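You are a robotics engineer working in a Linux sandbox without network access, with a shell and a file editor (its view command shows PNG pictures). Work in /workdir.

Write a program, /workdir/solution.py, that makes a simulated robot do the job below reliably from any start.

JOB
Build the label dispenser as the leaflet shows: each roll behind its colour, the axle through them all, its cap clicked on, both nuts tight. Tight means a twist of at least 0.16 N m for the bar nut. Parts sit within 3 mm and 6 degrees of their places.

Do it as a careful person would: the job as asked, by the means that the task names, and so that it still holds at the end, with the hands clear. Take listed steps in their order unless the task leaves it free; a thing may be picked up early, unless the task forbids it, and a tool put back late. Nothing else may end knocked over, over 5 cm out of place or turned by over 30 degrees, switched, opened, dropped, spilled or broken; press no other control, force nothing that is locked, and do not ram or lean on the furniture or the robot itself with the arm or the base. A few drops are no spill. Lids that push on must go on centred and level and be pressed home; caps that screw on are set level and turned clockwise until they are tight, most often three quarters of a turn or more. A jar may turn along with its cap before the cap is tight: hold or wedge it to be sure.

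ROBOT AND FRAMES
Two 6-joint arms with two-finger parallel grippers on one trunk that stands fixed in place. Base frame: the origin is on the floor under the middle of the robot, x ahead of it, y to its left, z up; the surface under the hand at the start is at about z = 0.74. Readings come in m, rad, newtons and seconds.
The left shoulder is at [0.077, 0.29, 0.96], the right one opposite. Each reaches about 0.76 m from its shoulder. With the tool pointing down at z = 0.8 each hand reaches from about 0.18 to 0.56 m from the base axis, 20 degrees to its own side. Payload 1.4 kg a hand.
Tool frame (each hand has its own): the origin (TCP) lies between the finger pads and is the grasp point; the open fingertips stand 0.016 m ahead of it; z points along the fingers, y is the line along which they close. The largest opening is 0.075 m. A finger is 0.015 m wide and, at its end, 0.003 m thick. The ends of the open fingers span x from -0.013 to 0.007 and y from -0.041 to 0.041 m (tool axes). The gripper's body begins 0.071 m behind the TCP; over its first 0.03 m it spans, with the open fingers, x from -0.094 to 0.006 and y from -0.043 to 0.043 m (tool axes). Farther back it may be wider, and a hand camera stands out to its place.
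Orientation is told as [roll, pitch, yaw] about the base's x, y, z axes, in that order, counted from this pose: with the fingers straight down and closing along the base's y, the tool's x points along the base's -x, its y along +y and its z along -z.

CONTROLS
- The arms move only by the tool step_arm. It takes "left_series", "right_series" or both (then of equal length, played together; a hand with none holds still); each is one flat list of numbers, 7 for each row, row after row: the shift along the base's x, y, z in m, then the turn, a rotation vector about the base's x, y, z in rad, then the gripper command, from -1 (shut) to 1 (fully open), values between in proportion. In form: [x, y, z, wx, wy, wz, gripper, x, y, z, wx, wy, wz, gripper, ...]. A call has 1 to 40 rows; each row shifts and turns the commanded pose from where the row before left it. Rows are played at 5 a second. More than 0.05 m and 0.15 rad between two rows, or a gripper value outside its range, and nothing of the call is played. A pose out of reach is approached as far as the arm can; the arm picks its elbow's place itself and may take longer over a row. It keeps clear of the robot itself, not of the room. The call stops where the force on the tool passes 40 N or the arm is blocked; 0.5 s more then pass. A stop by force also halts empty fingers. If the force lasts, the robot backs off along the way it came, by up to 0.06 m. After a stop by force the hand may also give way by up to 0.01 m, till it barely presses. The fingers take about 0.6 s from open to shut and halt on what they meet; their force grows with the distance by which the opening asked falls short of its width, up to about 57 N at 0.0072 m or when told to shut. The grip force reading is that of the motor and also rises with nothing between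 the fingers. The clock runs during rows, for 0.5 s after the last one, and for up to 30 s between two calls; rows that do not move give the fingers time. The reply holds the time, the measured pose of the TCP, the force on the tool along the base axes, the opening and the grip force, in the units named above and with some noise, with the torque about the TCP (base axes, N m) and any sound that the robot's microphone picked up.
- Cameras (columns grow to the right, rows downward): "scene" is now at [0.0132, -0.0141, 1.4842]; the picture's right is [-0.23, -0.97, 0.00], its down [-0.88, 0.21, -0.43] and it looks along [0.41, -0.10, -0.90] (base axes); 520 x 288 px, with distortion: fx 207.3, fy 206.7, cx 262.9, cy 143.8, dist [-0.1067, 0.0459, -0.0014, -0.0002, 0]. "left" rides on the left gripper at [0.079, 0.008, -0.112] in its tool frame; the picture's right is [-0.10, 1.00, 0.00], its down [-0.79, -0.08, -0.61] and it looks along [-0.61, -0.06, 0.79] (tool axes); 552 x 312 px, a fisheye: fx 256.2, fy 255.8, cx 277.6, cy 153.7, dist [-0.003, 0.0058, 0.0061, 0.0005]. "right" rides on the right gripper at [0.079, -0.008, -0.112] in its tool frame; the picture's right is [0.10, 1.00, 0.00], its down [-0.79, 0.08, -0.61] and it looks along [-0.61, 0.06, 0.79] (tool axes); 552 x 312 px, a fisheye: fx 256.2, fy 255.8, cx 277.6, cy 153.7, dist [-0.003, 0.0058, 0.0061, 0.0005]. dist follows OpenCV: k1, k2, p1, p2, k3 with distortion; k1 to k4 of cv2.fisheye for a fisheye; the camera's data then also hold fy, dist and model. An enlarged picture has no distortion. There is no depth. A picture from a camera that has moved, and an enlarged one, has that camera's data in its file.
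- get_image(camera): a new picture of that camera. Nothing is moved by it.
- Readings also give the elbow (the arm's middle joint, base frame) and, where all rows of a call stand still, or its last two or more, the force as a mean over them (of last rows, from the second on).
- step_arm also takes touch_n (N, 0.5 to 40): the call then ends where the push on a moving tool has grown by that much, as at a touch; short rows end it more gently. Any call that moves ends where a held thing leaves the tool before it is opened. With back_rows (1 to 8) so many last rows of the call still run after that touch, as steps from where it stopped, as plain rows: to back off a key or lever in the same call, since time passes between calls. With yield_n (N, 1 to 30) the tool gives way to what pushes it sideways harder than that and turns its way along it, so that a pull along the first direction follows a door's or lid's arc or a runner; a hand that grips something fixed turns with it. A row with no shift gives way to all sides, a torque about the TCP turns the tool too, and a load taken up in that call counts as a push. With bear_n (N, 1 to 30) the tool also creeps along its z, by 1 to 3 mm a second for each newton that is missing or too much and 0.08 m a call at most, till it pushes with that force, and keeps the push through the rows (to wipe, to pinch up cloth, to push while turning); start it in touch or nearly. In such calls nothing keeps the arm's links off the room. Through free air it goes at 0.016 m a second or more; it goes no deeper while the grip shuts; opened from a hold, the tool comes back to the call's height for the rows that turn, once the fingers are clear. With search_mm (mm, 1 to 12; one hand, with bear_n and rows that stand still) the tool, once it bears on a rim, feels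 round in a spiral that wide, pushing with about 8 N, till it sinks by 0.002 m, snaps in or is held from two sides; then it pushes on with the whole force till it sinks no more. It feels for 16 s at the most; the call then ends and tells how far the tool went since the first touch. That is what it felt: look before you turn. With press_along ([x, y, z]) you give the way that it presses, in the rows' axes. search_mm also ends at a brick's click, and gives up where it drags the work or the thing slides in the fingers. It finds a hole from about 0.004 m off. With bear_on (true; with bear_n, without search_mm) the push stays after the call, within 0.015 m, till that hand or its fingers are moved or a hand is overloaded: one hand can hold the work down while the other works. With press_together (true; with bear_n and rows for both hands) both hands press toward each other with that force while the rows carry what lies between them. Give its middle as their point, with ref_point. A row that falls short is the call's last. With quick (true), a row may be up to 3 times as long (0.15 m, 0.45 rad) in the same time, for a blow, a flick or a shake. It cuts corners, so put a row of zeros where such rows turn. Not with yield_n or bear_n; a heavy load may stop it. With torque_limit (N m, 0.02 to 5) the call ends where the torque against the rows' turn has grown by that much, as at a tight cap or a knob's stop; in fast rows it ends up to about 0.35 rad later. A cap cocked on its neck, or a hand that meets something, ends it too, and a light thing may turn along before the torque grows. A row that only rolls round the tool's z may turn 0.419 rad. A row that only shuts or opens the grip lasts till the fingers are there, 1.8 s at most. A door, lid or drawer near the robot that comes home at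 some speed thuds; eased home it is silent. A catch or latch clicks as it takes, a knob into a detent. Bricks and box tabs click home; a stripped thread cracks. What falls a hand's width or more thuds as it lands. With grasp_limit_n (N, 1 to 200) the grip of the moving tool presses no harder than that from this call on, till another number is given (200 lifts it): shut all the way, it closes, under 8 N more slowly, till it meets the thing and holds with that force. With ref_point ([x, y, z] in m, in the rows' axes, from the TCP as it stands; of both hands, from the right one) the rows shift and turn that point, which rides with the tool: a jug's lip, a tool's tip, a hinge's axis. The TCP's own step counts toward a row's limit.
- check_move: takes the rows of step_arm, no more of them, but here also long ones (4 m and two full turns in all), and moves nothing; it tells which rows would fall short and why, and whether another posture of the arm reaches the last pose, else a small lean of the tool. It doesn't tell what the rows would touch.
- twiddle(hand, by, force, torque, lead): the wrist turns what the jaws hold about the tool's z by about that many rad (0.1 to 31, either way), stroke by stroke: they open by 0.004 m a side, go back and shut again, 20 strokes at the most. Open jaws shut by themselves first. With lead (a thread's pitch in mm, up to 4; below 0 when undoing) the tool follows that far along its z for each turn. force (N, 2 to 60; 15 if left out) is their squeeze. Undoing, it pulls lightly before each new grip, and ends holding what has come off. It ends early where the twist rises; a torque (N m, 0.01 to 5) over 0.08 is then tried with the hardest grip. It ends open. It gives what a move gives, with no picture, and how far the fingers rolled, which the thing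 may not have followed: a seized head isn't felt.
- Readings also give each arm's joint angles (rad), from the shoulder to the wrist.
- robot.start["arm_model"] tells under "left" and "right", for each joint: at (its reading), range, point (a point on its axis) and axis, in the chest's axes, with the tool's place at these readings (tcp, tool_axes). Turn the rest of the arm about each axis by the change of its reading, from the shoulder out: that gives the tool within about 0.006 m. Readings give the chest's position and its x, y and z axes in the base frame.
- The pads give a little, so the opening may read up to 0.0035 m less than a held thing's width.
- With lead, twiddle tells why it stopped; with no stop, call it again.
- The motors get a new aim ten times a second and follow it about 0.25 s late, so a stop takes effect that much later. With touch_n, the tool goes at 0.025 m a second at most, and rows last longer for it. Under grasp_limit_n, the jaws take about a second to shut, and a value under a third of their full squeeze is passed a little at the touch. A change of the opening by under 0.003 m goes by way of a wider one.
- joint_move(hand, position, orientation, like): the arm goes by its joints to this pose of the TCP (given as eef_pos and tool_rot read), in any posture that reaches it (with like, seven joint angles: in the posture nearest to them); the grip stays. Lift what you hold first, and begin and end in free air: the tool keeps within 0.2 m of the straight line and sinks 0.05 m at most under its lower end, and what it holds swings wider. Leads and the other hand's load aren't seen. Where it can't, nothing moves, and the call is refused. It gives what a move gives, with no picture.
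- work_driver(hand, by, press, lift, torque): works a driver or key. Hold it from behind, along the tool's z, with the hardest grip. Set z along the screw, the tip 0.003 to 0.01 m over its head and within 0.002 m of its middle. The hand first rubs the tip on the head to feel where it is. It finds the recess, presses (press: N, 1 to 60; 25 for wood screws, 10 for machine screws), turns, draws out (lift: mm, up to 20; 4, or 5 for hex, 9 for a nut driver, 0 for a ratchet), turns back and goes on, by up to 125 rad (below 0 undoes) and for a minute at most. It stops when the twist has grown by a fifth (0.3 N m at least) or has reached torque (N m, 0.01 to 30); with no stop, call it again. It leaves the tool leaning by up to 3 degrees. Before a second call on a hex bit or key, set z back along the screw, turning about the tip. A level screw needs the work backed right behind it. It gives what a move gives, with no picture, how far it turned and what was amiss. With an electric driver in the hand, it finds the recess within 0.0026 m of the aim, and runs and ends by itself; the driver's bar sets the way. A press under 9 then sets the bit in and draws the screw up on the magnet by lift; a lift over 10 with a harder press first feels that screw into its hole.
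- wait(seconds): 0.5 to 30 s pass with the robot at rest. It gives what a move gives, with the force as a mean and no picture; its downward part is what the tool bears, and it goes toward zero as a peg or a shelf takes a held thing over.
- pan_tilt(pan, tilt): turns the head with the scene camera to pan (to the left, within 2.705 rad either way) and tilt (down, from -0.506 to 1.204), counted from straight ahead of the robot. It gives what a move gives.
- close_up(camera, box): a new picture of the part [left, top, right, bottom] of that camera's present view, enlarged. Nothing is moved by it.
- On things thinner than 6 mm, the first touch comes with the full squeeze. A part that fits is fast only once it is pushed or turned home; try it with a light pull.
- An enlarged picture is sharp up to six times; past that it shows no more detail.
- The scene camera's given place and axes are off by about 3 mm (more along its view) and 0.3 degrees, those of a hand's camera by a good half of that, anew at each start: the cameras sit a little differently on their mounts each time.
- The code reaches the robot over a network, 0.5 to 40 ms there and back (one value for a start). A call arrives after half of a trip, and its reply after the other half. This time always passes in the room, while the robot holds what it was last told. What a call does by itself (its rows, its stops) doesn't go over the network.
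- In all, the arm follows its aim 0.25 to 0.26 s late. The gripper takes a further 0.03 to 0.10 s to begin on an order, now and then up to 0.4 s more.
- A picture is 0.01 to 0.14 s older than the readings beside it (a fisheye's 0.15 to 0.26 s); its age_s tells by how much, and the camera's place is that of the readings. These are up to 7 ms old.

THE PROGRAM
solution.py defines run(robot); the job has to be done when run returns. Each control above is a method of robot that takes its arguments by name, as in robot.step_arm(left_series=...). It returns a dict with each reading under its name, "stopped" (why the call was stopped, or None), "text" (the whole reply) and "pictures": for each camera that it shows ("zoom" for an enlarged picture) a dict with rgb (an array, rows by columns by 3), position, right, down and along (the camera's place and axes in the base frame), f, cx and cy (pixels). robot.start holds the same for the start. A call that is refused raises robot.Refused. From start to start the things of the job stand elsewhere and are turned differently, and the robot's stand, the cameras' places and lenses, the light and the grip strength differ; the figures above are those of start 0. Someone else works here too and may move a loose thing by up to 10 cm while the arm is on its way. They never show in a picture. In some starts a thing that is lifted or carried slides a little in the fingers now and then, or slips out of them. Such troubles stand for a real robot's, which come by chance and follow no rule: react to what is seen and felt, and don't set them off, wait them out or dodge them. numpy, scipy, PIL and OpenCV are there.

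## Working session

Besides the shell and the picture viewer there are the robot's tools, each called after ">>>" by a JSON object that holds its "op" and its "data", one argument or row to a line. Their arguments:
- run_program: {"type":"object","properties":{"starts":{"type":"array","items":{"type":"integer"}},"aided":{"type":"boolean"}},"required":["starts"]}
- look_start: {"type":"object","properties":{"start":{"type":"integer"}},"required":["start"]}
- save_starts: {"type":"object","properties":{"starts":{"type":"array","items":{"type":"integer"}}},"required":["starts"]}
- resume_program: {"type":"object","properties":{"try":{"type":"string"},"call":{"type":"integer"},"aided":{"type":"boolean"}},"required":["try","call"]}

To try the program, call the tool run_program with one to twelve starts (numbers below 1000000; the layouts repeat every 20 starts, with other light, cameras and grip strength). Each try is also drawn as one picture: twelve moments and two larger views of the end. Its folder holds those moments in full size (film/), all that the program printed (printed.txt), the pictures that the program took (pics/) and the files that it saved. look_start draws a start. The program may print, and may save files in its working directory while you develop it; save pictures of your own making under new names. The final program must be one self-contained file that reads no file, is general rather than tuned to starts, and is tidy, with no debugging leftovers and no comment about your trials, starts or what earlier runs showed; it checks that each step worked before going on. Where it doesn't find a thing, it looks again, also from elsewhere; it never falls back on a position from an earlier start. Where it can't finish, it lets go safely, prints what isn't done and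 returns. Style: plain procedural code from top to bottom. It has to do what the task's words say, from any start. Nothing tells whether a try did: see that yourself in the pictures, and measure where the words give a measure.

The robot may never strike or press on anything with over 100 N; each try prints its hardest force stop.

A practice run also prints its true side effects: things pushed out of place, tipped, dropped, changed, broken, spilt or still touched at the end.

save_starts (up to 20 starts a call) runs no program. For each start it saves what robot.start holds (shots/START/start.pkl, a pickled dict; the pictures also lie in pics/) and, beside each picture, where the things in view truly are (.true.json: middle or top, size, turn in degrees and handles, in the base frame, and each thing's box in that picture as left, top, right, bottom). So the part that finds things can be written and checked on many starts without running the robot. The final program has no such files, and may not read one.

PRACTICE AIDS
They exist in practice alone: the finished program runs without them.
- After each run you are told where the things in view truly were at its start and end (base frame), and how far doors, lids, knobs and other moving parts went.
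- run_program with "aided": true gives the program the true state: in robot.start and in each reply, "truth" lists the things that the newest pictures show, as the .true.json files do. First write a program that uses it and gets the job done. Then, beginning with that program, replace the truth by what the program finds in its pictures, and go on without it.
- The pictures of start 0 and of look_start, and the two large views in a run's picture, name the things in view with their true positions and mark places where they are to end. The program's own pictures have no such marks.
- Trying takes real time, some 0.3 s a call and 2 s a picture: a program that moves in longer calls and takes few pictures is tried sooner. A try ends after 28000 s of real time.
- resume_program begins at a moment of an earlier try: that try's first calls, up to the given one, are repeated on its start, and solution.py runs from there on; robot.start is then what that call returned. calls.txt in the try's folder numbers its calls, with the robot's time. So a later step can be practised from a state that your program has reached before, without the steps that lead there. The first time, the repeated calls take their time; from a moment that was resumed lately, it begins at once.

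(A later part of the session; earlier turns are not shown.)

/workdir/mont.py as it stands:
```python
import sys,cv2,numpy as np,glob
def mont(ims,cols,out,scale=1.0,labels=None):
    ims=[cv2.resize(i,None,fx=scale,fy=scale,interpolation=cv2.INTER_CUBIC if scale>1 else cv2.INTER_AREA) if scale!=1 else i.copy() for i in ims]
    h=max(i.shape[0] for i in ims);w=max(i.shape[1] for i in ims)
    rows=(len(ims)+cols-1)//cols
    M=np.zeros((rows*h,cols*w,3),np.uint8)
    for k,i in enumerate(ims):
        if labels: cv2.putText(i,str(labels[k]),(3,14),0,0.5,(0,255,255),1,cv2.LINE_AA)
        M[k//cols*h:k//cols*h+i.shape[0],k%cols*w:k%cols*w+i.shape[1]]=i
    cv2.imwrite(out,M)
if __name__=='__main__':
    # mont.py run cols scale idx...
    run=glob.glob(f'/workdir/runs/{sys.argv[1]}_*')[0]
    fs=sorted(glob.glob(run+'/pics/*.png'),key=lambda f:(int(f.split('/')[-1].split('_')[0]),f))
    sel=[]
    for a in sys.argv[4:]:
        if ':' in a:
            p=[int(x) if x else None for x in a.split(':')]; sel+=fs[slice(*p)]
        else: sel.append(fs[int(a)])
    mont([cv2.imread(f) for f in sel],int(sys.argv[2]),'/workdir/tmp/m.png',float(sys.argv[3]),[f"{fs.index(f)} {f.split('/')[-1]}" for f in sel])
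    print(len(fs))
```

View /workdir/runs/022_start35/film.png

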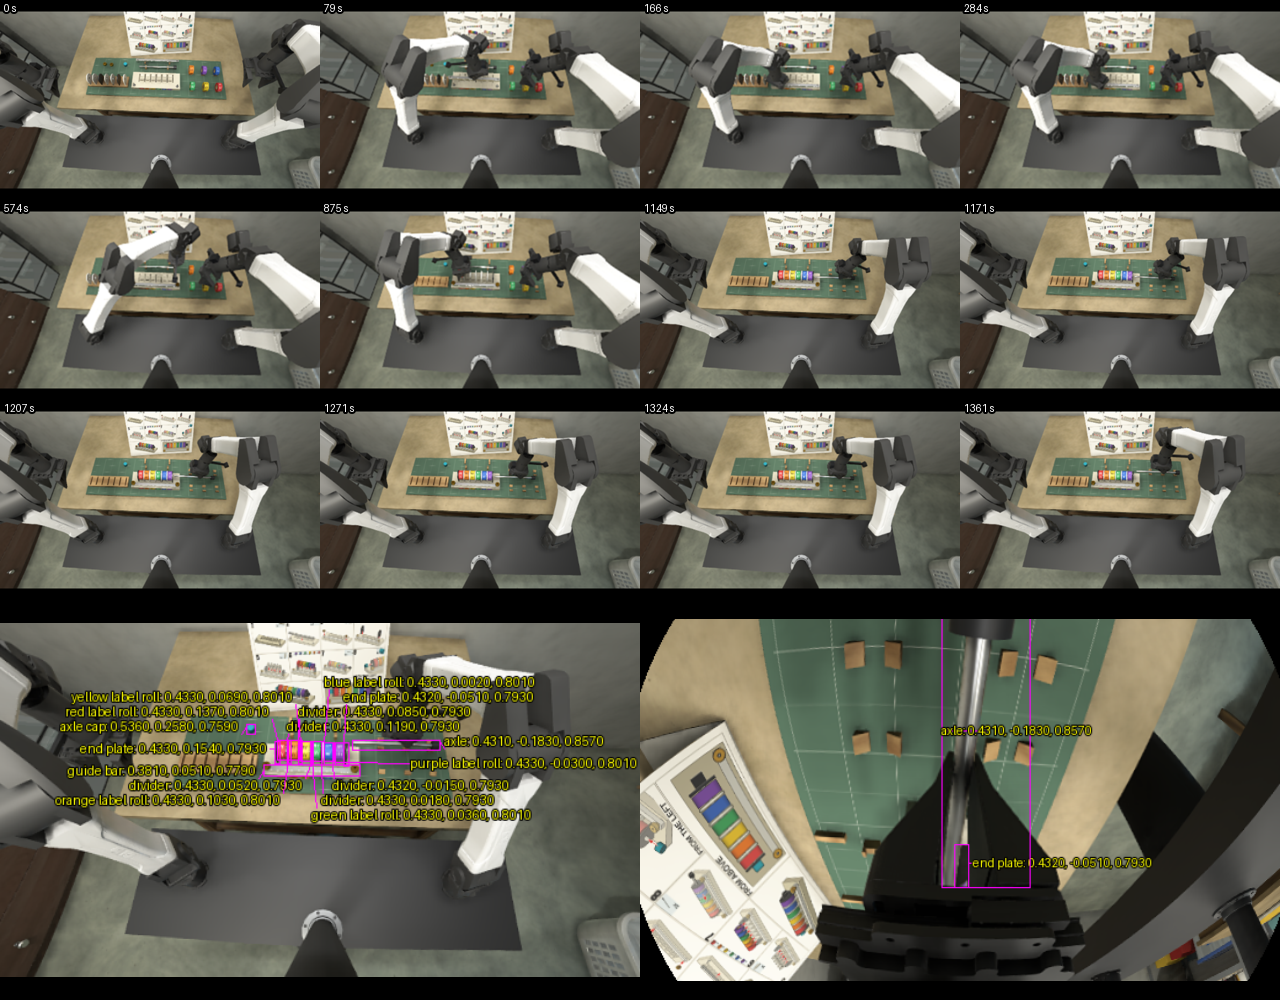

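```bash
cd /workdir && grep "PART nut\|BASE" runs/022_start28/log.txt; sed -n 312,372p runs/022_start28/log.txt | cut -c1-200; echo ...; sed -n 588,628p runs/022_start28/log.txt | cut -c1-200
```

```text
BASE [ 382.67 -145.19  767.35    0.     -0.      0.6 ]
PART nut 1 False [ 95.12 332.12 -22.54  -0.06  -0.12  -0.2 ]
PART nut 2 False [218.74 456.51 -22.74   0.01  -0.1   -0.2 ]
#110 t=128.9 step_arm right n=6 d=[ 0.    0.   72.86  0.    0.    0.  ]  p [0.3297, -0.148, 0.8548] F [-0.1, 1.5, -1.3] M [0.09, 0.0, -0.04] gap 0.0276 
   fit186 base ['r'] ok 0.99 295 1.93 moved [ 0.9 -1.2  1.5 -0.1 -0.2 -0.1]
   fit187 bar ['r'] ok 0.967 122 1.1 moved [-0.1 -0.1 -1.1 -0.1 -0.1  0.1]
   sits bar True [-0.61  0.1   0.67 -0.35 -0.66  0.13]
SNAP s1 call 111 wall 317 cpu 36
>> screw_on nut 1 left
   sits nut 1 False [148.77 203.68 -40.51  -0.06  -0.12  -0.53]
>> plan_route nut 1 [-52.  128.   20.1   0.    0.    0. ] . . . 0.0
   plan left 0.39 False from [473.55 188.03 766.63  -0.1   -0.09  45.4 ] to [328.15 -18.06 810.39   0.    -0.    45.93] 0.1
>> take nut 1 .
#112 t=133.6 step_arm left n=19 d=[ 124.78   79.45 -107.01   18.8    59.39  121.06]  p [0.4856, 0.1688, 0.8745] F [-6.3, 1.7, 0.1] M [-0.05, -0.03, 0.01] gap 0.0401 
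   fit188 nut 1 ['l'] FAIL 0.099 101 2.24 moved [ 0.  0. -0. -0.  0.  0.]
PRINT Trying again: the nut 1 is not where it was.
>> withdraw
#114 t=134.7 step_arm right n=2 d=[0.   0.   6.81 0.   0.   0.  ]  p [0.33, -0.1478, 0.8612] F [-0.4, 0.2, -1.7] M [0.05, 0.05, -0.05] gap 0.0276 
>> screw_on nut 1 left
>> find nut 1 .
#115 t=137.9 step_arm left n=13 d=[-223.25  307.64   98.64    8.79    0.31  -44.35]  p [0.2621, 0.4756, 0.9718] F [1.3, 1.7, -1.9] M [0.06, -0.03, 0.05] gap 0.0401 
#116 t=141.1 step_arm right n=13 d=[ -86.7  -333.86  111.84    1.35   -3.73  -91.66]  p [0.244, -0.4834, 0.9762] F [-2.9, 2.7, -1.2] M [-0.04, -0.05, 0.0] gap 0.0276 
   fit189 nut 1 ['s'] ok 0.979 96 0.412 moved [ 0.2 -0.1 -0.  -0.4 -0.8 -0. ]
   fit190 nut 1 ['s'] FAIL 0.441 93 1.93 moved [ 0.  0.  0.  0.  0. -0.]
   fit191 nut 1 ['s'] ok 0.979 96 0.288 moved [ 0.2 -0.1 -0.  -0.3 -0.6 -0. ]
   sits nut 1 False [149.16 203.53 -40.54  -0.76  -1.52  -0.53]
>> plan_route nut 1 [-52.  128.   20.1   0.    0.    0. ] . . . 0.0
   plan left 0.41 False from [473.39 188.15 766.59  -1.31  -1.15  45.4 ] to [328.14 -18.06 810.39   0.    -0.    45.93] 0.1
>> take nut 1 .
#129 t=145.2 step_arm left n=13 d=[ 226.99 -307.9   -99.85  -10.1    -1.54   44.38]  p [0.4915, 0.1664, 0.8736] F [-3.8, 0.5, -0.6] M [-0.01, -0.01, -0.01] gap 0.0401 
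   fit192 nut 1 ['l'] FAIL 0.178 101 3.67 moved [ 0. -0.  0. -0. -0. -0.]
PRINT Trying again: the nut 1 is not where it was.
>> withdraw
>> screw_on nut 1 left
>> find nut 1 .
#131 t=148.6 step_arm left n=13 d=[-229.41  309.69   99.24    9.94    1.69  -44.21]  p [0.2619, 0.4767, 0.97] F [1.2, 0.3, -1.9] M [0.02, -0.01, 0.0] gap 0.0401 
   fit193 nut 1 ['s'] ok 0.958 96 0.153 moved [-0.  -0.2  0.2 -0.  -0.3  0. ]
   fit194 nut 1 ['s'] FAIL 0.613 93 2.92 moved [-0.  0.  0.  0.  0. -0.]
   fit195 nut 1 ['s'] ok 0.958 96 0.0936 moved [-0.  -0.   0.2 -0.  -0.2  0. ]
   sits nut 1 False [149.09 203.33 -40.29  -0.84  -2.    -0.52]
>> plan_route nut 1 [-52.  128.   20.1   0.    0.    0. ] . . . 0.0
   plan left 0.39 False from [473.14 187.98 766.83  -1.57  -1.59  45.4 ] to [328.14 -18.06 810.38   0.    -0.    45.93] 0.1
>> take nut 1 .
#144 t=152.8 step_arm left n=13 d=[ 226.95 -308.84  -97.34  -10.03   -2.17   43.99]  p [0.4873, 0.1674, 0.8759] F [-8.4, 1.5, -0.3] M [0.04, -0.06, -0.03] gap 0.0401 
   fit196 nut 1 ['l'] FAIL 0.133 98 3.11 moved [-0. -0. -0. -0.  0. -0.]
PRINT Trying again: the nut 1 is not where it was.
>> withdraw
>> screw_on nut 1 left
>> find nut 1 .
#146 t=156.1 step_arm left n=13 d=[-225.04  308.34   97.26   10.26    2.2   -44.18]  p [0.2619, 0.4776, 0.9685] F [1.5, 0.5, -2.3] M [0.01, -0.04, 0.01] gap 0.0401 
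   fit197 nut 1 ['s'] ok 0.969 96 0.105 moved [ 0.  -0.   0.  -0.2 -0.  -0. ]
   fit198 nut 1 ['s'] FAIL 0.43 93 1.91 moved [-0.  0.  0. -0.  0.  0.]
   fit199 nut 1 ['s'] ok 0.969 96 0.0972 moved [-0.  -0.   0.  -0.2 -0.  -0. ]
   sits nut 1 False [149.1  203.24 -40.25  -1.29  -2.04  -0.53]
>> plan_route nut 1 [-52.  128.   20.1   0.    0.    0. ] . . . 0.0
   plan left 0.39 False from [473.13 188.07 766.87  -2.02  -1.45  45.39] to [328.14 -18.05 810.38   0.    -0.    45.93] 0.1
>> take nut 1 .
#159 t=160.3 step_arm left n=13 d=[ 226.93 -309.6   -95.65  -10.58   -2.09   43.99]  p [0.4884, 0.1671, 0.8776] F [1.5, -0.9, 0.9] M [-0.03, 0.02, -0.05] gap 0.0401 
   fit200 nut 1 ['l'] ok 0.564 101 3.27 moved [-6.8  8.7 -3.5 -0.6 -0.1  0.4]
#161 t=162.0 step_arm left n=5 d=[ -6.35   7.87 -70.03  -1.29   0.44   0.83]  p [0.4821, 0.1779, 0.8072] F [-0.3, -0.2, 1.0] M [0.11, 0.03, 0.02] gap 0.0401 
>> steer left . . 0.003
   fit201 nut 1 ['l'] ok 0.68 100 2.35 moved [-3.2  2.5 -1.7  1.   0.9 -0.4]
   steer -> 2.39
#163 t=163.7 step_arm left n=5 d=[ -2.39   0.07 -31.08   0.74   0.55  -0.84]  p [0.479, 0.1758, 0.7749] F [-0.5, 0.8, 1.5] M [0.0, 0.05, -0.01] gap 0.0401 
...
   fit286 base ['l'] ok 1 194 1.06 moved [-0.   0.5 -1.4  0.1  0.  -0. ]
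   fit287 nut 1 ['l'] ok 0.806 98 0.736 moved [ 0.2  0.  -0.1 -0.5  0.3 -0. ]
STROKE True 0.27 0.00044037792379153506 [ 0.12  0.01  0.44 -0.5   0.35 -0.  ]
#292 t=391.0 step_arm left n=5 d=[ 0.  0. 53.  0.  0.  0.]  p [0.3279, -0.0422, 0.868] F [2.0, -1.8, -1.4] M [-0.04, 0.0, 0.01] gap 0.0359 
SNAP s2 call 292 wall 770 cpu 51
>> screw_on nut 2 right
   sits nut 2 False [272.96 583.45 -40.89  -0.01  -0.11  -0.61]
>> plan_route nut 2 [ -52.  -128.    20.1    0.     0.     0. ] . . . 0.0
   plan left 0.65 True from [587.   315.43 764.31   0.09 -28.76   0.4 ] to [ 322.38 -142.9   801.97   -3.5   -28.5   -13.7 ] 0.9
>> take nut 2 .
#293 t=395.3 step_arm left n=14 d=[273.67 337.43  13.2   15.37 -33.67 -34.85]  p [0.6036, 0.2944, 0.8831] F [-5.5, 0.4, -0.5] M [0.0, 0.0, 0.05] gap 0.0399 
   fit288 nut 2 ['l'] FAIL 0.0583 103 3.88 moved [-0.  0. -0.  0. -0.  0.]
PRINT Trying again: the nut 2 is not where it was.
>> withdraw
>> screw_on nut 2 right
>> find nut 2 .
#295 t=398.7 step_arm left n=13 d=[-337.89  180.79   86.88    3.72   29.67    0.84]  p [0.2643, 0.4753, 0.9696] F [2.1, 1.5, 1.2] M [0.02, -0.02, 0.03] gap 0.0399 
#296 t=401.0 step_arm right n=9 d=[-97.42 -61.64   3.8  -12.46  43.45 -36.24]  p [0.2433, -0.4816, 0.9723] F [0.5, -0.8, 0.7] M [0.03, -0.05, 0.03] gap 0.075 
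   fit289 nut 2 ['s'] ok 0.918 97 0.227 moved [ 0.2  0.  -0.1  0.  -0.5 -0. ]
   fit290 nut 2 ['s'] FAIL 0.427 96 2.82 moved [-0.  0.  0. -0.  0. -0.]
   fit291 nut 2 ['s'] ok 0.918 97 0.146 moved [ 0.2  0.  -0.1 -0.  -0.3 -0. ]
   sits nut 2 False [273.27 583.52 -41.12  -0.03  -0.9   -0.61]
>> plan_route nut 2 [ -52.  -128.    20.1    0.     0.     0. ] . . . 0.0
   plan left 0.67 True from [587.04 315.51 763.99   0.08 -29.54   0.4 ] to [ 322.38 -142.9   801.97   -3.5   -28.5   -13.7 ] 0.7
>> take nut 2 .
#309 t=405.8 step_arm left n=13 d=[ 343.01 -183.67  -89.46   -3.46  -30.71   -0.89]  p [0.6056, 0.2926, 0.8791] F [-1.2, -0.1, 0.8] M [0.03, 0.06, -0.09] gap 0.0399 
   fit292 nut 2 ['l'] FAIL 0.068 103 3.42 moved [ 0.  0. -0.  0. -0. -0.]
PRINT Trying again: the nut 2 is not where it was.
>> withdraw
>> screw_on nut 2 right
>> find nut 2 .
#311 t=409.2 step_arm left n=13 d=[-340.36  182.42   91.07    3.98   30.54    1.51]  p [0.2674, 0.475, 0.9684] F [2.8, 2.3, 0.9] M [-0.04, -0.01, 0.03] gap 0.0399 
   fit293 nut 2 ['s'] ok 0.888 98 0.106 moved [ 0.2  0.  -0.2 -0.1 -0.1 -0. ]
   fit294 nut 2 ['s'] FAIL 0.406 96 1.95 moved [-0.  0.  0. -0.  0. -0.]
   fit295 nut 2 ['s'] ok 0.888 98 0.0913 moved [ 0.2  0.  -0.2 -0.1 -0.1 -0. ]
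   sits nut 2 False [273.59 583.63 -41.42  -0.19  -1.08  -0.61]
>> plan_route nut 2 [ -52.  -128.    20.1    0.     0.     0. ] . . . 0.0
PRINT Trying again: no hand can take the nut 2 to its place.
>> withdraw
>> screw_on nut 2 right
   sits nut 2 False [273.59 583.63 -41.42  -0.19  -1.08  -0.61]
```

```bash
cd /workdir && grep -n "calibrate left" -A24 runs/022_start28/log.txt | cut -c1-170; grep -n "put_in bar" -A150 runs/022_start28/log.txt | grep -v "^.*step_arm" | cut -c1-150 | head -110
```

```text
132:>> calibrate left
133-#15 t=33.6 step_arm left n=19 d=[  51.93 -614.76  -62.78  -21.53  -18.03   35.17]  p [0.3021, -0.1346, 0.9103] F [-2.5, 4.5, -1.0] M [-0.05, 0.0, -0.05] gap 0.075 
134-   fit129 base ['l'] ok 0.934 497 2.96 moved [ -6.3 -28.4  15.7  -5.7   0.3   2.3]
135-#17 t=36.8 step_arm left n=4 d=[ 55.   -15.42 -15.72  -5.56  14.54   3.89]  p [0.3602, -0.1489, 0.8952] F [-4.3, 5.8, 0.9] M [-0.02, -0.07, 0.0] gap 0.075 
136-   fit130 base ['l'] ok 0.898 500 2 moved [-2.8  0.  -3.  -0.1  0.  -0.5]
137-#19 t=38.8 step_arm left n=5 d=[ 30.99  47.79  -1.48 -22.6   15.86 -10.74]  p [0.3907, -0.1016, 0.8925] F [4.7, -2.9, 0.3] M [0.08, 0.02, 0.04] gap 0.075 
138-   fit131 base ['l'] ok 0.851 457 1.83 moved [-1.1  1.2 -3.5  0.   0.1 -0.1]
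139-   fit132 left finger -1 ['l'] ok 0.783 92 1.04 moved [-0.5 -0.4 -1.   0.1 -0.  -0.1]
140-   fit133 left finger 1 ['l'] ok 0.839 93 2.34 moved [ 1.2 -1.5 -2.4  0.   0.   0. ]
141->> calibrate right
142-#22 t=43.7 step_arm left n=19 d=[-126.78  577.69   79.95   39.51  -24.41  -31.5 ]  p [0.2611, 0.4751, 0.9689] F [0.2, -1.0, -2.1] M [-0.01, 0.04, 0.03] gap 0.075 
143-#23 t=46.4 step_arm right n=11 d=[ 79.23 310.7  -54.28  26.29  -4.09 -58.14]  p [0.3292, -0.1682, 0.9185] F [1.8, -0.8, 1.2] M [-0.02, 0.04, 0.01] gap 0.075 
144-   fit134 base ['r'] ok 0.985 467 1.37 moved [-8.  -2.6 -6.5 -0.1  1.6  0.9]
145-#25 t=51.5 step_arm right n=21 d=[ 30.51   3.48 -45.8  -44.76 -24.06 139.42]  p [0.3588, -0.1654, 0.8731] F [0.7, -0.4, 0.5] M [0.01, 0.07, -0.06] gap 0.075 
146-   fit135 base ['r'] ok 0.965 396 2.2 moved [-0.6 -4.3  0.1  0.1  0.3  0.3]
147-#27 t=56.4 step_arm right n=20 d=[  68.1    68.34   11.31   38.33    5.67 -138.82]  p [0.4267, -0.0967, 0.8834] F [5.5, 2.5, -0.9] M [0.02, 0.07, 0.04] gap 0.075 
148-   fit136 base ['r'] ok 0.991 427 0.952 moved [-0.9  0.2  0.6  0.   0.2 -0.1]
149-   fit137 right finger -1 ['r'] ok 0.789 90 1.42 moved [-0.  -0.7  1.   0.  -0.1 -0.1]
150-   fit138 right finger 1 ['r'] ok 0.835 91 1.93 moved [ 0.3 -0.1 -1.1 -0.2  0.1  0.2]
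151-BASE [ 382.67 -145.19  767.35    0.     -0.      0.6 ]
152-PART bar False [137.56  -0.44  -7.13   0.02  -0.38  -0.11]
153-PART roll 1 False [ -51.02 -374.13    8.98   -0.11    0.     -0.14]
154-PART roll 2 False [  64.46 -214.85    8.21    0.05   -0.     -0.17]
155-PART roll 3 False [ -50.92 -294.24    9.05    0.13   -0.     -0.16]
156-PART roll 4 False [ -50.4  -214.57    8.64    0.     -0.      0.12]
172:>> put_in bar [-52.    0.    7.6   0.    0.    0. ]
173-   sits bar False [189.56  -0.44 -14.73   0.02  -0.38  -0.11]
174->> plan_route bar [-52.    0.    7.6   0.    0.    0. ] . . . 0.0
175-   plan right 0.4 False from [ 517.64 -144.22  772.56   -9.25   -9.36   90.14] to [ 330.67 -145.74  787.55    0.     -0.     90.6 ] 1.5
176->> take bar .
178-   fit139 bar ['r'] ok 1 131 1.8 moved [-0.   1.7 -2.8  0.1 -1.   0.3]
180->> steer right . . 0.003
181-   fit140 bar ['r'] ok 0.812 133 2.08 moved [ 0.9  2.3 -2.   0.4 -0.4  0. ]
183-   fit141 bar ['r'] ok 0.924 132 1.18 moved [-0.2  1.5 -0.5  0.1 -0.1  0.1]
184-   steer -> 0.67
186->> steer right . . 0.0015 2
187-   fit142 bar ['r'] ok 0.762 126 2.37 moved [ 2.1  1.1 -1.7  0.4  0.  -0. ]
189-   fit143 bar ['r'] ok 0.805 118 1.41 moved [ 0.7 -0.7  0.1  0.  -0.1 -0.2]
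190-   steer -> 0.98
193->> place right [-52.    0.    7.6   0.    0.    0. ] 0.020999999999999998
195->> watch left
197-   fit144 base ['l'] ok 0.782 395 2.3 moved [ 4.2  0.8  4.1 -0.  -0.7  0.2]
198-   fit145 base ['r'] ok 0.972 251 1.99 moved [ 1.5 -2.1  1.8 -0.2 -0.2 -0.1]
199-   fit146 bar ['r', 'l'] ok 0.83 212 5.11 moved [-1.3 -3.1  5.2  0.3 -0.4 -0.2]
200-      at [-1.36 -4.05 78.28  0.53 -1.26 -0.26]
202->> steer right . . 0.0008 3
203-   fit147 base ['r'] ok 0.989 178 1.11 moved [ 0.1  0.1  1.   0.  -0.1  0.1]
204-   fit148 bar ['r'] FAIL 0.534 58 0.843 moved [ 0.  0.  0. -0. -0. -0.]
205-   fit149 bar ['r', 'l'] ok 0.805 195 1.96 moved [-0.   2.1  2.7 -0.5 -0.3  0. ]
206-      at [-0.67  5.02 32.4  -0.29 -0.46  0.1 ]
208-   fit150 base ['r'] ok 0.958 189 1.91 moved [ 0.8 -1.9  0.4 -0.1 -0.  -0.2]
209-   fit151 bar ['r'] FAIL 0.404 57 0.901 moved [ 0.  0.  0.  0. -0.  0.]
210-   fit152 bar ['r', 'l'] ok 0.687 198 1.47 moved [-0.1  2.9 -2.1  1.7 -0.3 -0. ]
211-      at [-2.02  5.03 21.22  1.64 -0.28 -0.42]
213-   fit153 base ['r'] ok 0.958 216 1.47 moved [ 0.1 -1.2  0.5 -0.2  0.  -0.1]
214-   fit154 bar ['r'] ok 0.789 57 1.48 moved [ 0.  -0.7 -0.5 -0.   0.1 -0. ]
215-      at [ 1.25  2.33 21.95  0.98  0.13 -0.08]
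217-   fit155 base ['r'] ok 0.968 221 1.06 moved [-0.2 -0.4  0.3 -0.1  0.   0. ]
218-   fit156 bar ['r'] ok 0.772 57 1.02 moved [ 0.  -0.4 -0.2 -0.   0.  -0. ]
219-      at [ 1.3   0.58 22.75  0.51  0.19 -0.02]
220-   steer -> 1.42
221->> feel_along right . 0.028752289819735426 0.0055
226-   feel_along -> 7.39
227-   fit157 base ['r'] ok 0.967 211 2.57 moved [-1.  -1.8 -2.  -0.3  0.3 -0. ]
228-   fit158 bar ['r'] FAIL 0.649 57 0.693 moved [ 0.  0.  0.  0. -0. -0.]
229-   fit159 bar ['r', 'l'] ok 0.846 188 1.79 moved [ 0.  -4.  -2.   2.  -0.1 -0. ]
230-      at [ 1.23 -3.49 15.77  2.15  0.01 -0.08]
232-   fit160 base ['r'] ok 0.982 224 1.56 moved [ 0.6  0.1  1.4  0.  -0.1  0. ]
233-   fit161 bar ['r', 'l'] ok 0.731 201 0.957 moved [ 0.1 -1.1  0.8 -0.7  0.   0. ]
234-      at [-0.95 -6.59 41.78  0.97  0.57 -0.01]
236->> steer right . . 0.0008 3
237-   fit162 base ['r'] ok 0.985 199 1.02 moved [-0.2  0.8  0.6  0.  -0.   0.2]
238-   fit163 bar ['r'] ok 0.875 56 0.361 moved [ 0.  -0.3  0.1 -0.1  0.   0. ]
239-      at [-0.9  -1.99 29.84 -0.23  0.06  0.45]
241-   fit164 base ['r'] ok 0.977 220 0.452 moved [-0.   0.   0.2 -0.  -0.   0. ]
242-   fit165 bar ['r'] ok 0.93 57 0.931 moved [ 0.  -0.  -0.2  0.1 -0.  -0. ]
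243-      at [ 0.43 -0.46 24.02 -0.12 -0.18  0.2 ]
244-   steer -> 0.58
245->> feel_along right . 0.030019157331288897 0.0055
253-   feel_along -> 7.8
254-   fit166 base ['r'] ok 0.942 172 1.62 moved [ 0.4 -1.3 -0.8 -0.   0.  -0.2]
255-   fit167 bar ['r'] FAIL 0.614 57 0.687 moved [ 0.  0. -0. -0. -0. -0.]
256-   fit168 bar ['r', 'l'] ok 0.779 163 1.06 moved [-0.   0.6 -0.5 -1.5 -0.1  0. ]
257-      at [ 0.78 -1.22  5.47 -2.29 -0.64  0.08]
259-   fit169 base ['r'] ok 0.967 243 1.49 moved [ 0.4 -0.3  1.2 -0.  -0.1 -0. ]
260-   fit170 bar ['r', 'l'] ok 0.756 197 1.39 moved [ 0.   0.4  0.1 -0.   0.   0. ]
261-      at [ 1.79  1.28 41.26 -1.91 -0.72  0.09]
263->> steer right . . 0.0008 3
264-   fit171 base ['r'] ok 0.984 191 0.695 moved [ 0.4 -0.6  0.4 -0.  -0.  -0.1]
265-   fit172 bar ['r'] ok 0.864 59 1.16 moved [ 0.  -0.2  0.4 -0.2 -0.   0. ]
266-      at [-1.48  0.77 30.82 -0.2   0.17 -0.17]
268-   fit173 base ['r'] ok 0.986 216 0.453 moved [-0.1  0.2  0.1  0.   0.   0. ]
269-   fit174 bar ['r'] ok 0.763 59 0.353 moved [ 0.  -0.1 -0.  -0.  -0.   0. ]
270-      at [-0.5   1.12 24.29 -0.23  0.16 -0.19]
271-   steer -> 0.48
272->> feel_along right . 0.030286819420088477 0.0055
277-   feel_along -> 6.22
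278-   fit175 base ['r'] ok 0.98 199 2.02 moved [-0.  -0.5 -1.3 -0.1  0.1  0. ]
279-   fit176 bar ['r'] FAIL 0.586 58 0.513 moved [-0.  0. -0. -0. -0.  0.]
280-   fit177 bar ['r', 'l'] ok 0.829 193 1.03 moved [-0.1  0.9 -1.2  2.8 -0.  -0.1]
281-      at [-0.17  2.38 15.31  2.69  0.19 -0.17]
283-   fit178 base ['r'] ok 0.966 204 1.16 moved [ 0.3  0.1  1.   0.  -0.1  0. ]
284-   fit179 bar ['r', 'l'] ok 0.721 201 0.581 moved [ 0.  -0.1  1.1 -0.6  0.   0. ]
285-      at [ 0.71  2.77 41.15  2.05  0.28 -0.12]
287->> steer right . . 0.0008 3
288-   fit180 base ['r'] ok 0.991 222 0.888 moved [-0.   0.7 -0.2  0.  -0.   0.2]
289-   fit181 bar ['r'] ok 0.696 56 0.751 moved [ 0.   0.1  0.3 -0.1  0.   0. ]
290-      at [-0.25 -0.94 30.6   0.38 -0.01 -0.15]
292-   fit182 base ['r'] ok 0.987 225 0.809 moved [ 0.   0.1  0.5 -0.  -0.   0. ]
293-   fit183 bar ['r'] ok 0.821 56 0.926 moved [ 0.  -0.3 -0.2  0.  -0.  -0. ]
294-      at [-0.31 -1.28 23.05  0.42 -0.02 -0.14]
295-   steer -> 0.46
296->> feel_along right . 0.029051860893106178 0.0055
305-   feel_along -> 7.47
306-   fit184 base ['r'] ok 0.935 169 1.76 moved [ 0.4 -1.2 -1.  -0.1  0.  -0.1]
307-   fit185 bar ['r'] ok 0.719 57 0.865 moved [ 0.  -0.2 -0.2  0.  -0.  -0. ]
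308-      at [-0.57 -0.97  1.1  -0.22 -0.39  0.04]
310->> leave right
313-   fit186 base ['r'] ok 0.99 295 1.93 moved [ 0.9 -1.2  1.5 -0.1 -0.2 -0.1]
314-   fit187 bar ['r'] ok 0.967 122 1.1 moved [-0.1 -0.1 -1.1 -0.1 -0.1  0.1]
315-   sits bar True [-0.61  0.1   0.67 -0.35 -0.66  0.13]
316-SNAP s1 call 111 wall 317 cpu 36
317->> screw_on nut 1 left
318-   sits nut 1 False [148.77 203.68 -40.51  -0.06  -0.12  -0.53]
319->> plan_route nut 1 [-52.  128.   20.1   0.    0.    0. ] . . . 0.0
320-   plan left 0.39 False from [473.55 188.03 766.63  -0.1   -0.09  45.4 ] to [328.15 -18.06 810.39   0.    -0.    45.93] 0.1
321->> take nut 1 .
```

```bash
cd /workdir && cat fm.py; python fm.py 022_start28 4 0.9 129 131 144 146 148 151 152 188
```

```text
# fm.py run cols scale fitno...   montage of fit overlays
import sys,glob,cv2
from mont import mont
run=sorted(glob.glob(f'/workdir/runs/{sys.argv[1]}*'))[0]
fs=[]
for a in sys.argv[4:]:
    r=range(*[int(x) for x in a.split(':')]) if ':' in a else [int(a)]
    for n in r: fs+=sorted(glob.glob(f'{run}/fits/{n:04d}_*.jpg'))
mont([cv2.imread(f) for f in fs],int(sys.argv[2]),'/workdir/tmp/m.png',float(sys.argv[3]),[f.split('/')[-1][:-4] for f in fs])
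```

View /workdir/tmp/m.png

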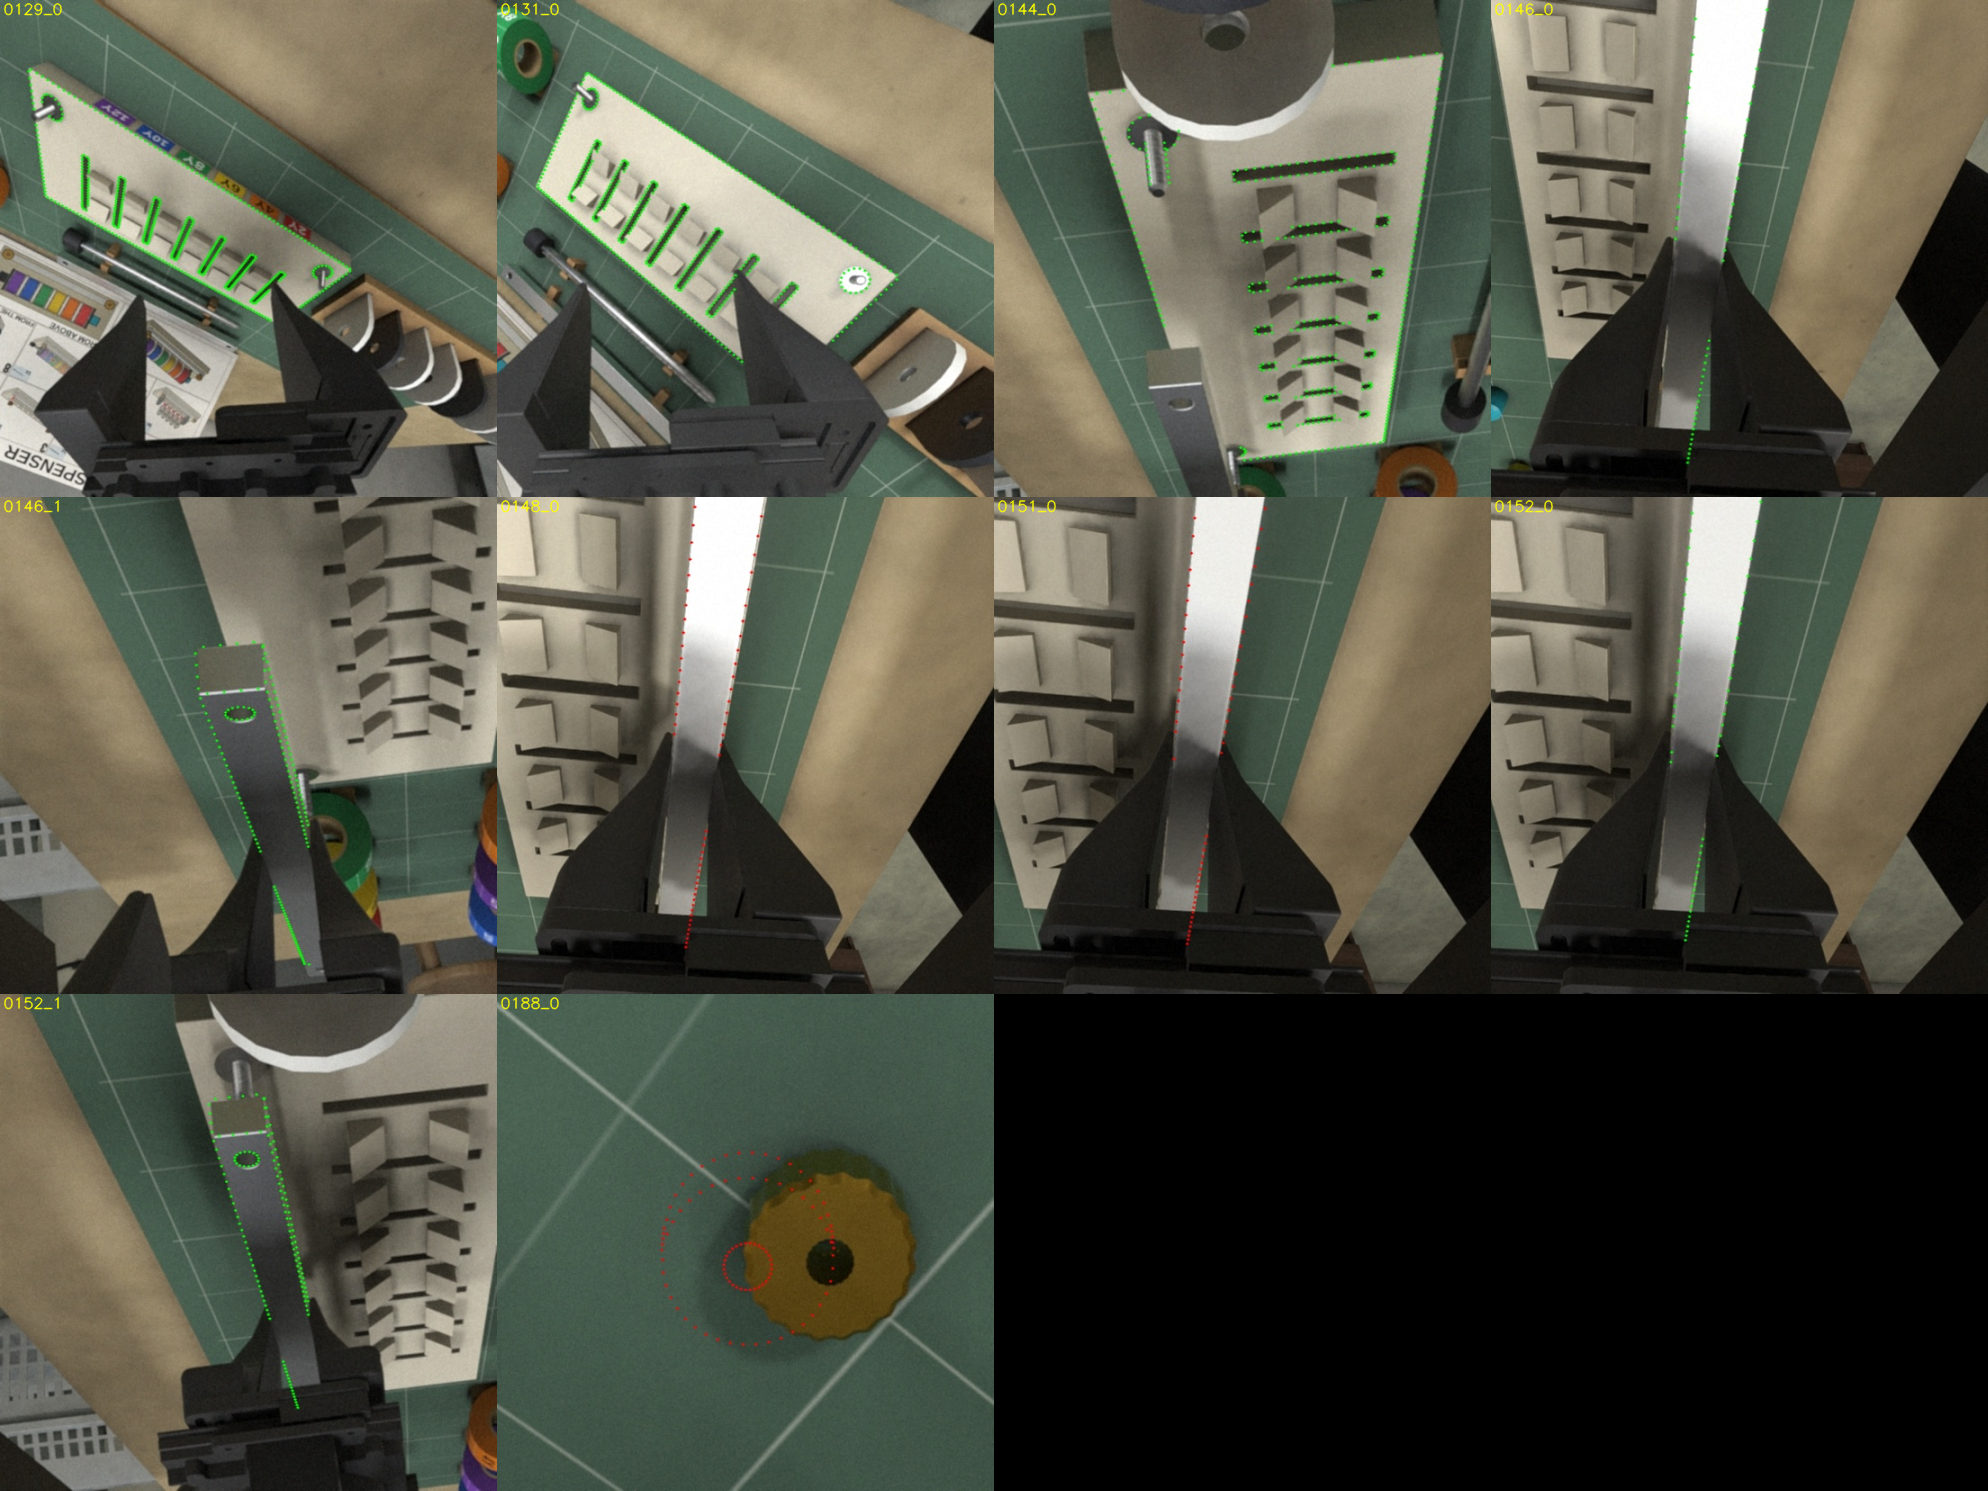

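```bash
cd /workdir && python fm.py 022_start28 2 1.8 144 131; ls runs/022_start28 runs/022_start28/pics | head -40; cat runs/022_start28/pics/*left.json | head -c 900
```

```text
runs/022_start28:
calls.txt
film
film.png
fits
log.txt
pics
printed.txt
snap_s0.pkl
snap_s1.pkl
snap_s2.pkl
solution.py

runs/022_start28/pics:
000_left.json
000_left.png
000_right.json
000_right.png
000_scene.json
000_scene.png
004_zoom.json
004_zoom.png
005_zoom.json
005_zoom.png
006_zoom.json
006_zoom.png
007_zoom.json
007_zoom.png
008_zoom.json
008_zoom.png
009_zoom.json
009_zoom.png
010_zoom.json
010_zoom.png
011_zoom.json
011_zoom.png
012_zoom.json
012_zoom.png
013_zoom.json
013_zoom.png
{"position": [0.2421, 0.1011, 1.0841], "right": [0.1019, 0.9948, -0.0101], "down": [0.7855, -0.0742, 0.6144], "along": [0.6104, -0.0705, -0.7889], "f": 256.2, "cx": 277.6, "cy": 153.7, "fy": 255.8, "dist": [-0.003, 0.0058, 0.0061, 0.0005], "model": "fisheye", "age_s": 0.244}
```

View /workdir/tmp/m.png

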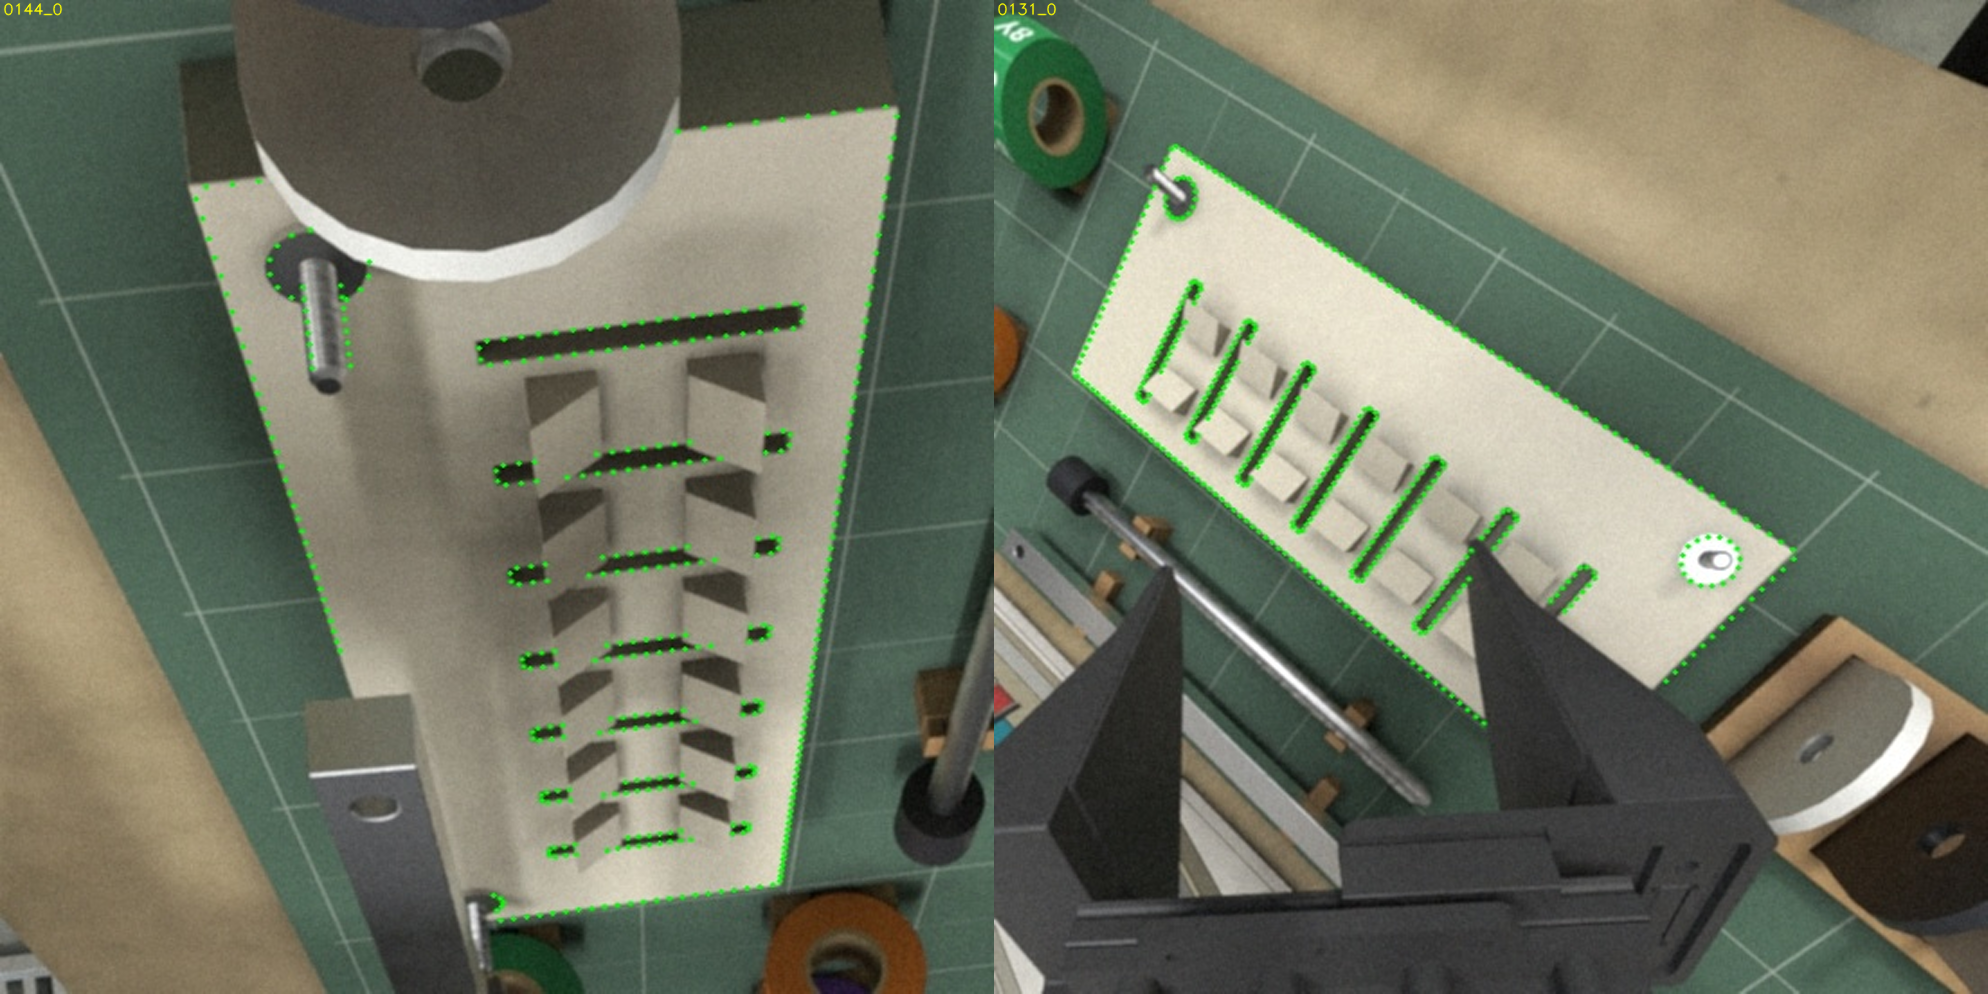

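```bash
cd /workdir && sed -n 14,30p runs/022_start28/calls.txt | cut -c1-200; ls runs/022_start28/pics | wc -l; ls runs/022_start28/pics | sed -n 28,50p | tr '\n' ' '; cat runs/022_start28/pics/018_zoom.json; ls runs/022_start35/pics | wc -l; ls runs/022_start35/pics | tail -3; grep -c close_up runs/022_start35/calls.txt; cat ba3.py | head -80
```

```text
14 5.9 s close_up
15 33.6 s step_arm
16 33.6 s close_up
17 36.8 s step_arm
18 36.9 s close_up
19 38.8 s step_arm
20 38.8 s close_up
21 39.0 s close_up
22 43.7 s step_arm
23 46.4 s step_arm
24 46.4 s close_up
25 51.5 s step_arm
26 51.5 s close_up
27 56.4 s step_arm
28 56.4 s close_up
29 56.6 s close_up
30 63.0 s step_arm
336
014_zoom.png 015_zoom.json 015_zoom.png 018_zoom.json 018_zoom.png 020_zoom.json 020_zoom.png 023_zoom.json 023_zoom.png 024_zoom.json 024_zoom.png 028_zoom.json 028_zoom.png 031_zoom.json 031_zoom.png 033_zoom.json 033_zoom.png 034_zoom.json 034_zoom.png 038_zoom.json 038_zoom.png 040_zoom.json 040_zoom.png {"position": [0.1925, -0.1481, 0.9932], "right": [-0.4153, 0.8136, -0.4068], "down": [0.4107, 0.5667, 0.7141], "along": [0.8116, 0.1295, -0.5696], "f": 290.7, "cx": 225.7, "cy": 360.4, "age_s": 0.229}916
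997_zoom.png
998_zoom.json
998_zoom.png
434
from ba2 import *
out=pickle.load(open('tmp/cal.pkl','rb'))
def feats(m,q,qprev,tcp):
    p,R,J=fk(m,q)
    J=[(a,c+[0,0,0.96]) for a,c in J]
    cols=[np.r_[np.cross(a,p-c),a] for a,c in J]
    # lever arms
    masses=[(J[1][1]*.5+J[2][1]*.5,1.5,1),(J[2][1]*.5+J[3][1]*.5,1.0,2),(J[4][1],0.5,3),(p-R[:,2]*0.11-R[:,0]*0.03,0.9,5)]
    tau=[sum(np.cross(c-J[i][1],[0,0,-9.81*mm])@J[i][0] for c,mm,k in masses if k>=i) for i in range(6)]
    dq=np.delete(np.array(q)-qprev,2)
    F={'off':np.array(cols).T,'sag':np.array([c*t for c,t in zip(cols,tau)]).T[:,1:5],
       'cam':np.vstack([R,np.zeros((3,3))]),'camr':np.vstack([np.zeros((3,3)),R]),'base':np.eye(6)[:,:3],'baser':np.array([np.r_[np.cross(a,p-J[0][1]),a] for a in np.eye(3)[:2]]).T,
       'back':np.array([c*np.tanh(d/0.02) for c,d in zip(cols,dq)]).T,'gain':np.array([c*(d) for c,d in zip(cols,np.delete(np.array(q)-m['at'],2))]).T,
       'len':np.array([np.r_[J[2][1]-J[1][1],0,0,0],np.r_[J[3][1]-J[2][1],0,0,0]]).T}
    return F,tau
sig={'off':0.04,'sag':0.01,'cam':0.002,'camr':0.003,'base':0.003,'back':0.005,'gain':0.01,'len':0.005,'baser':0.005}
```

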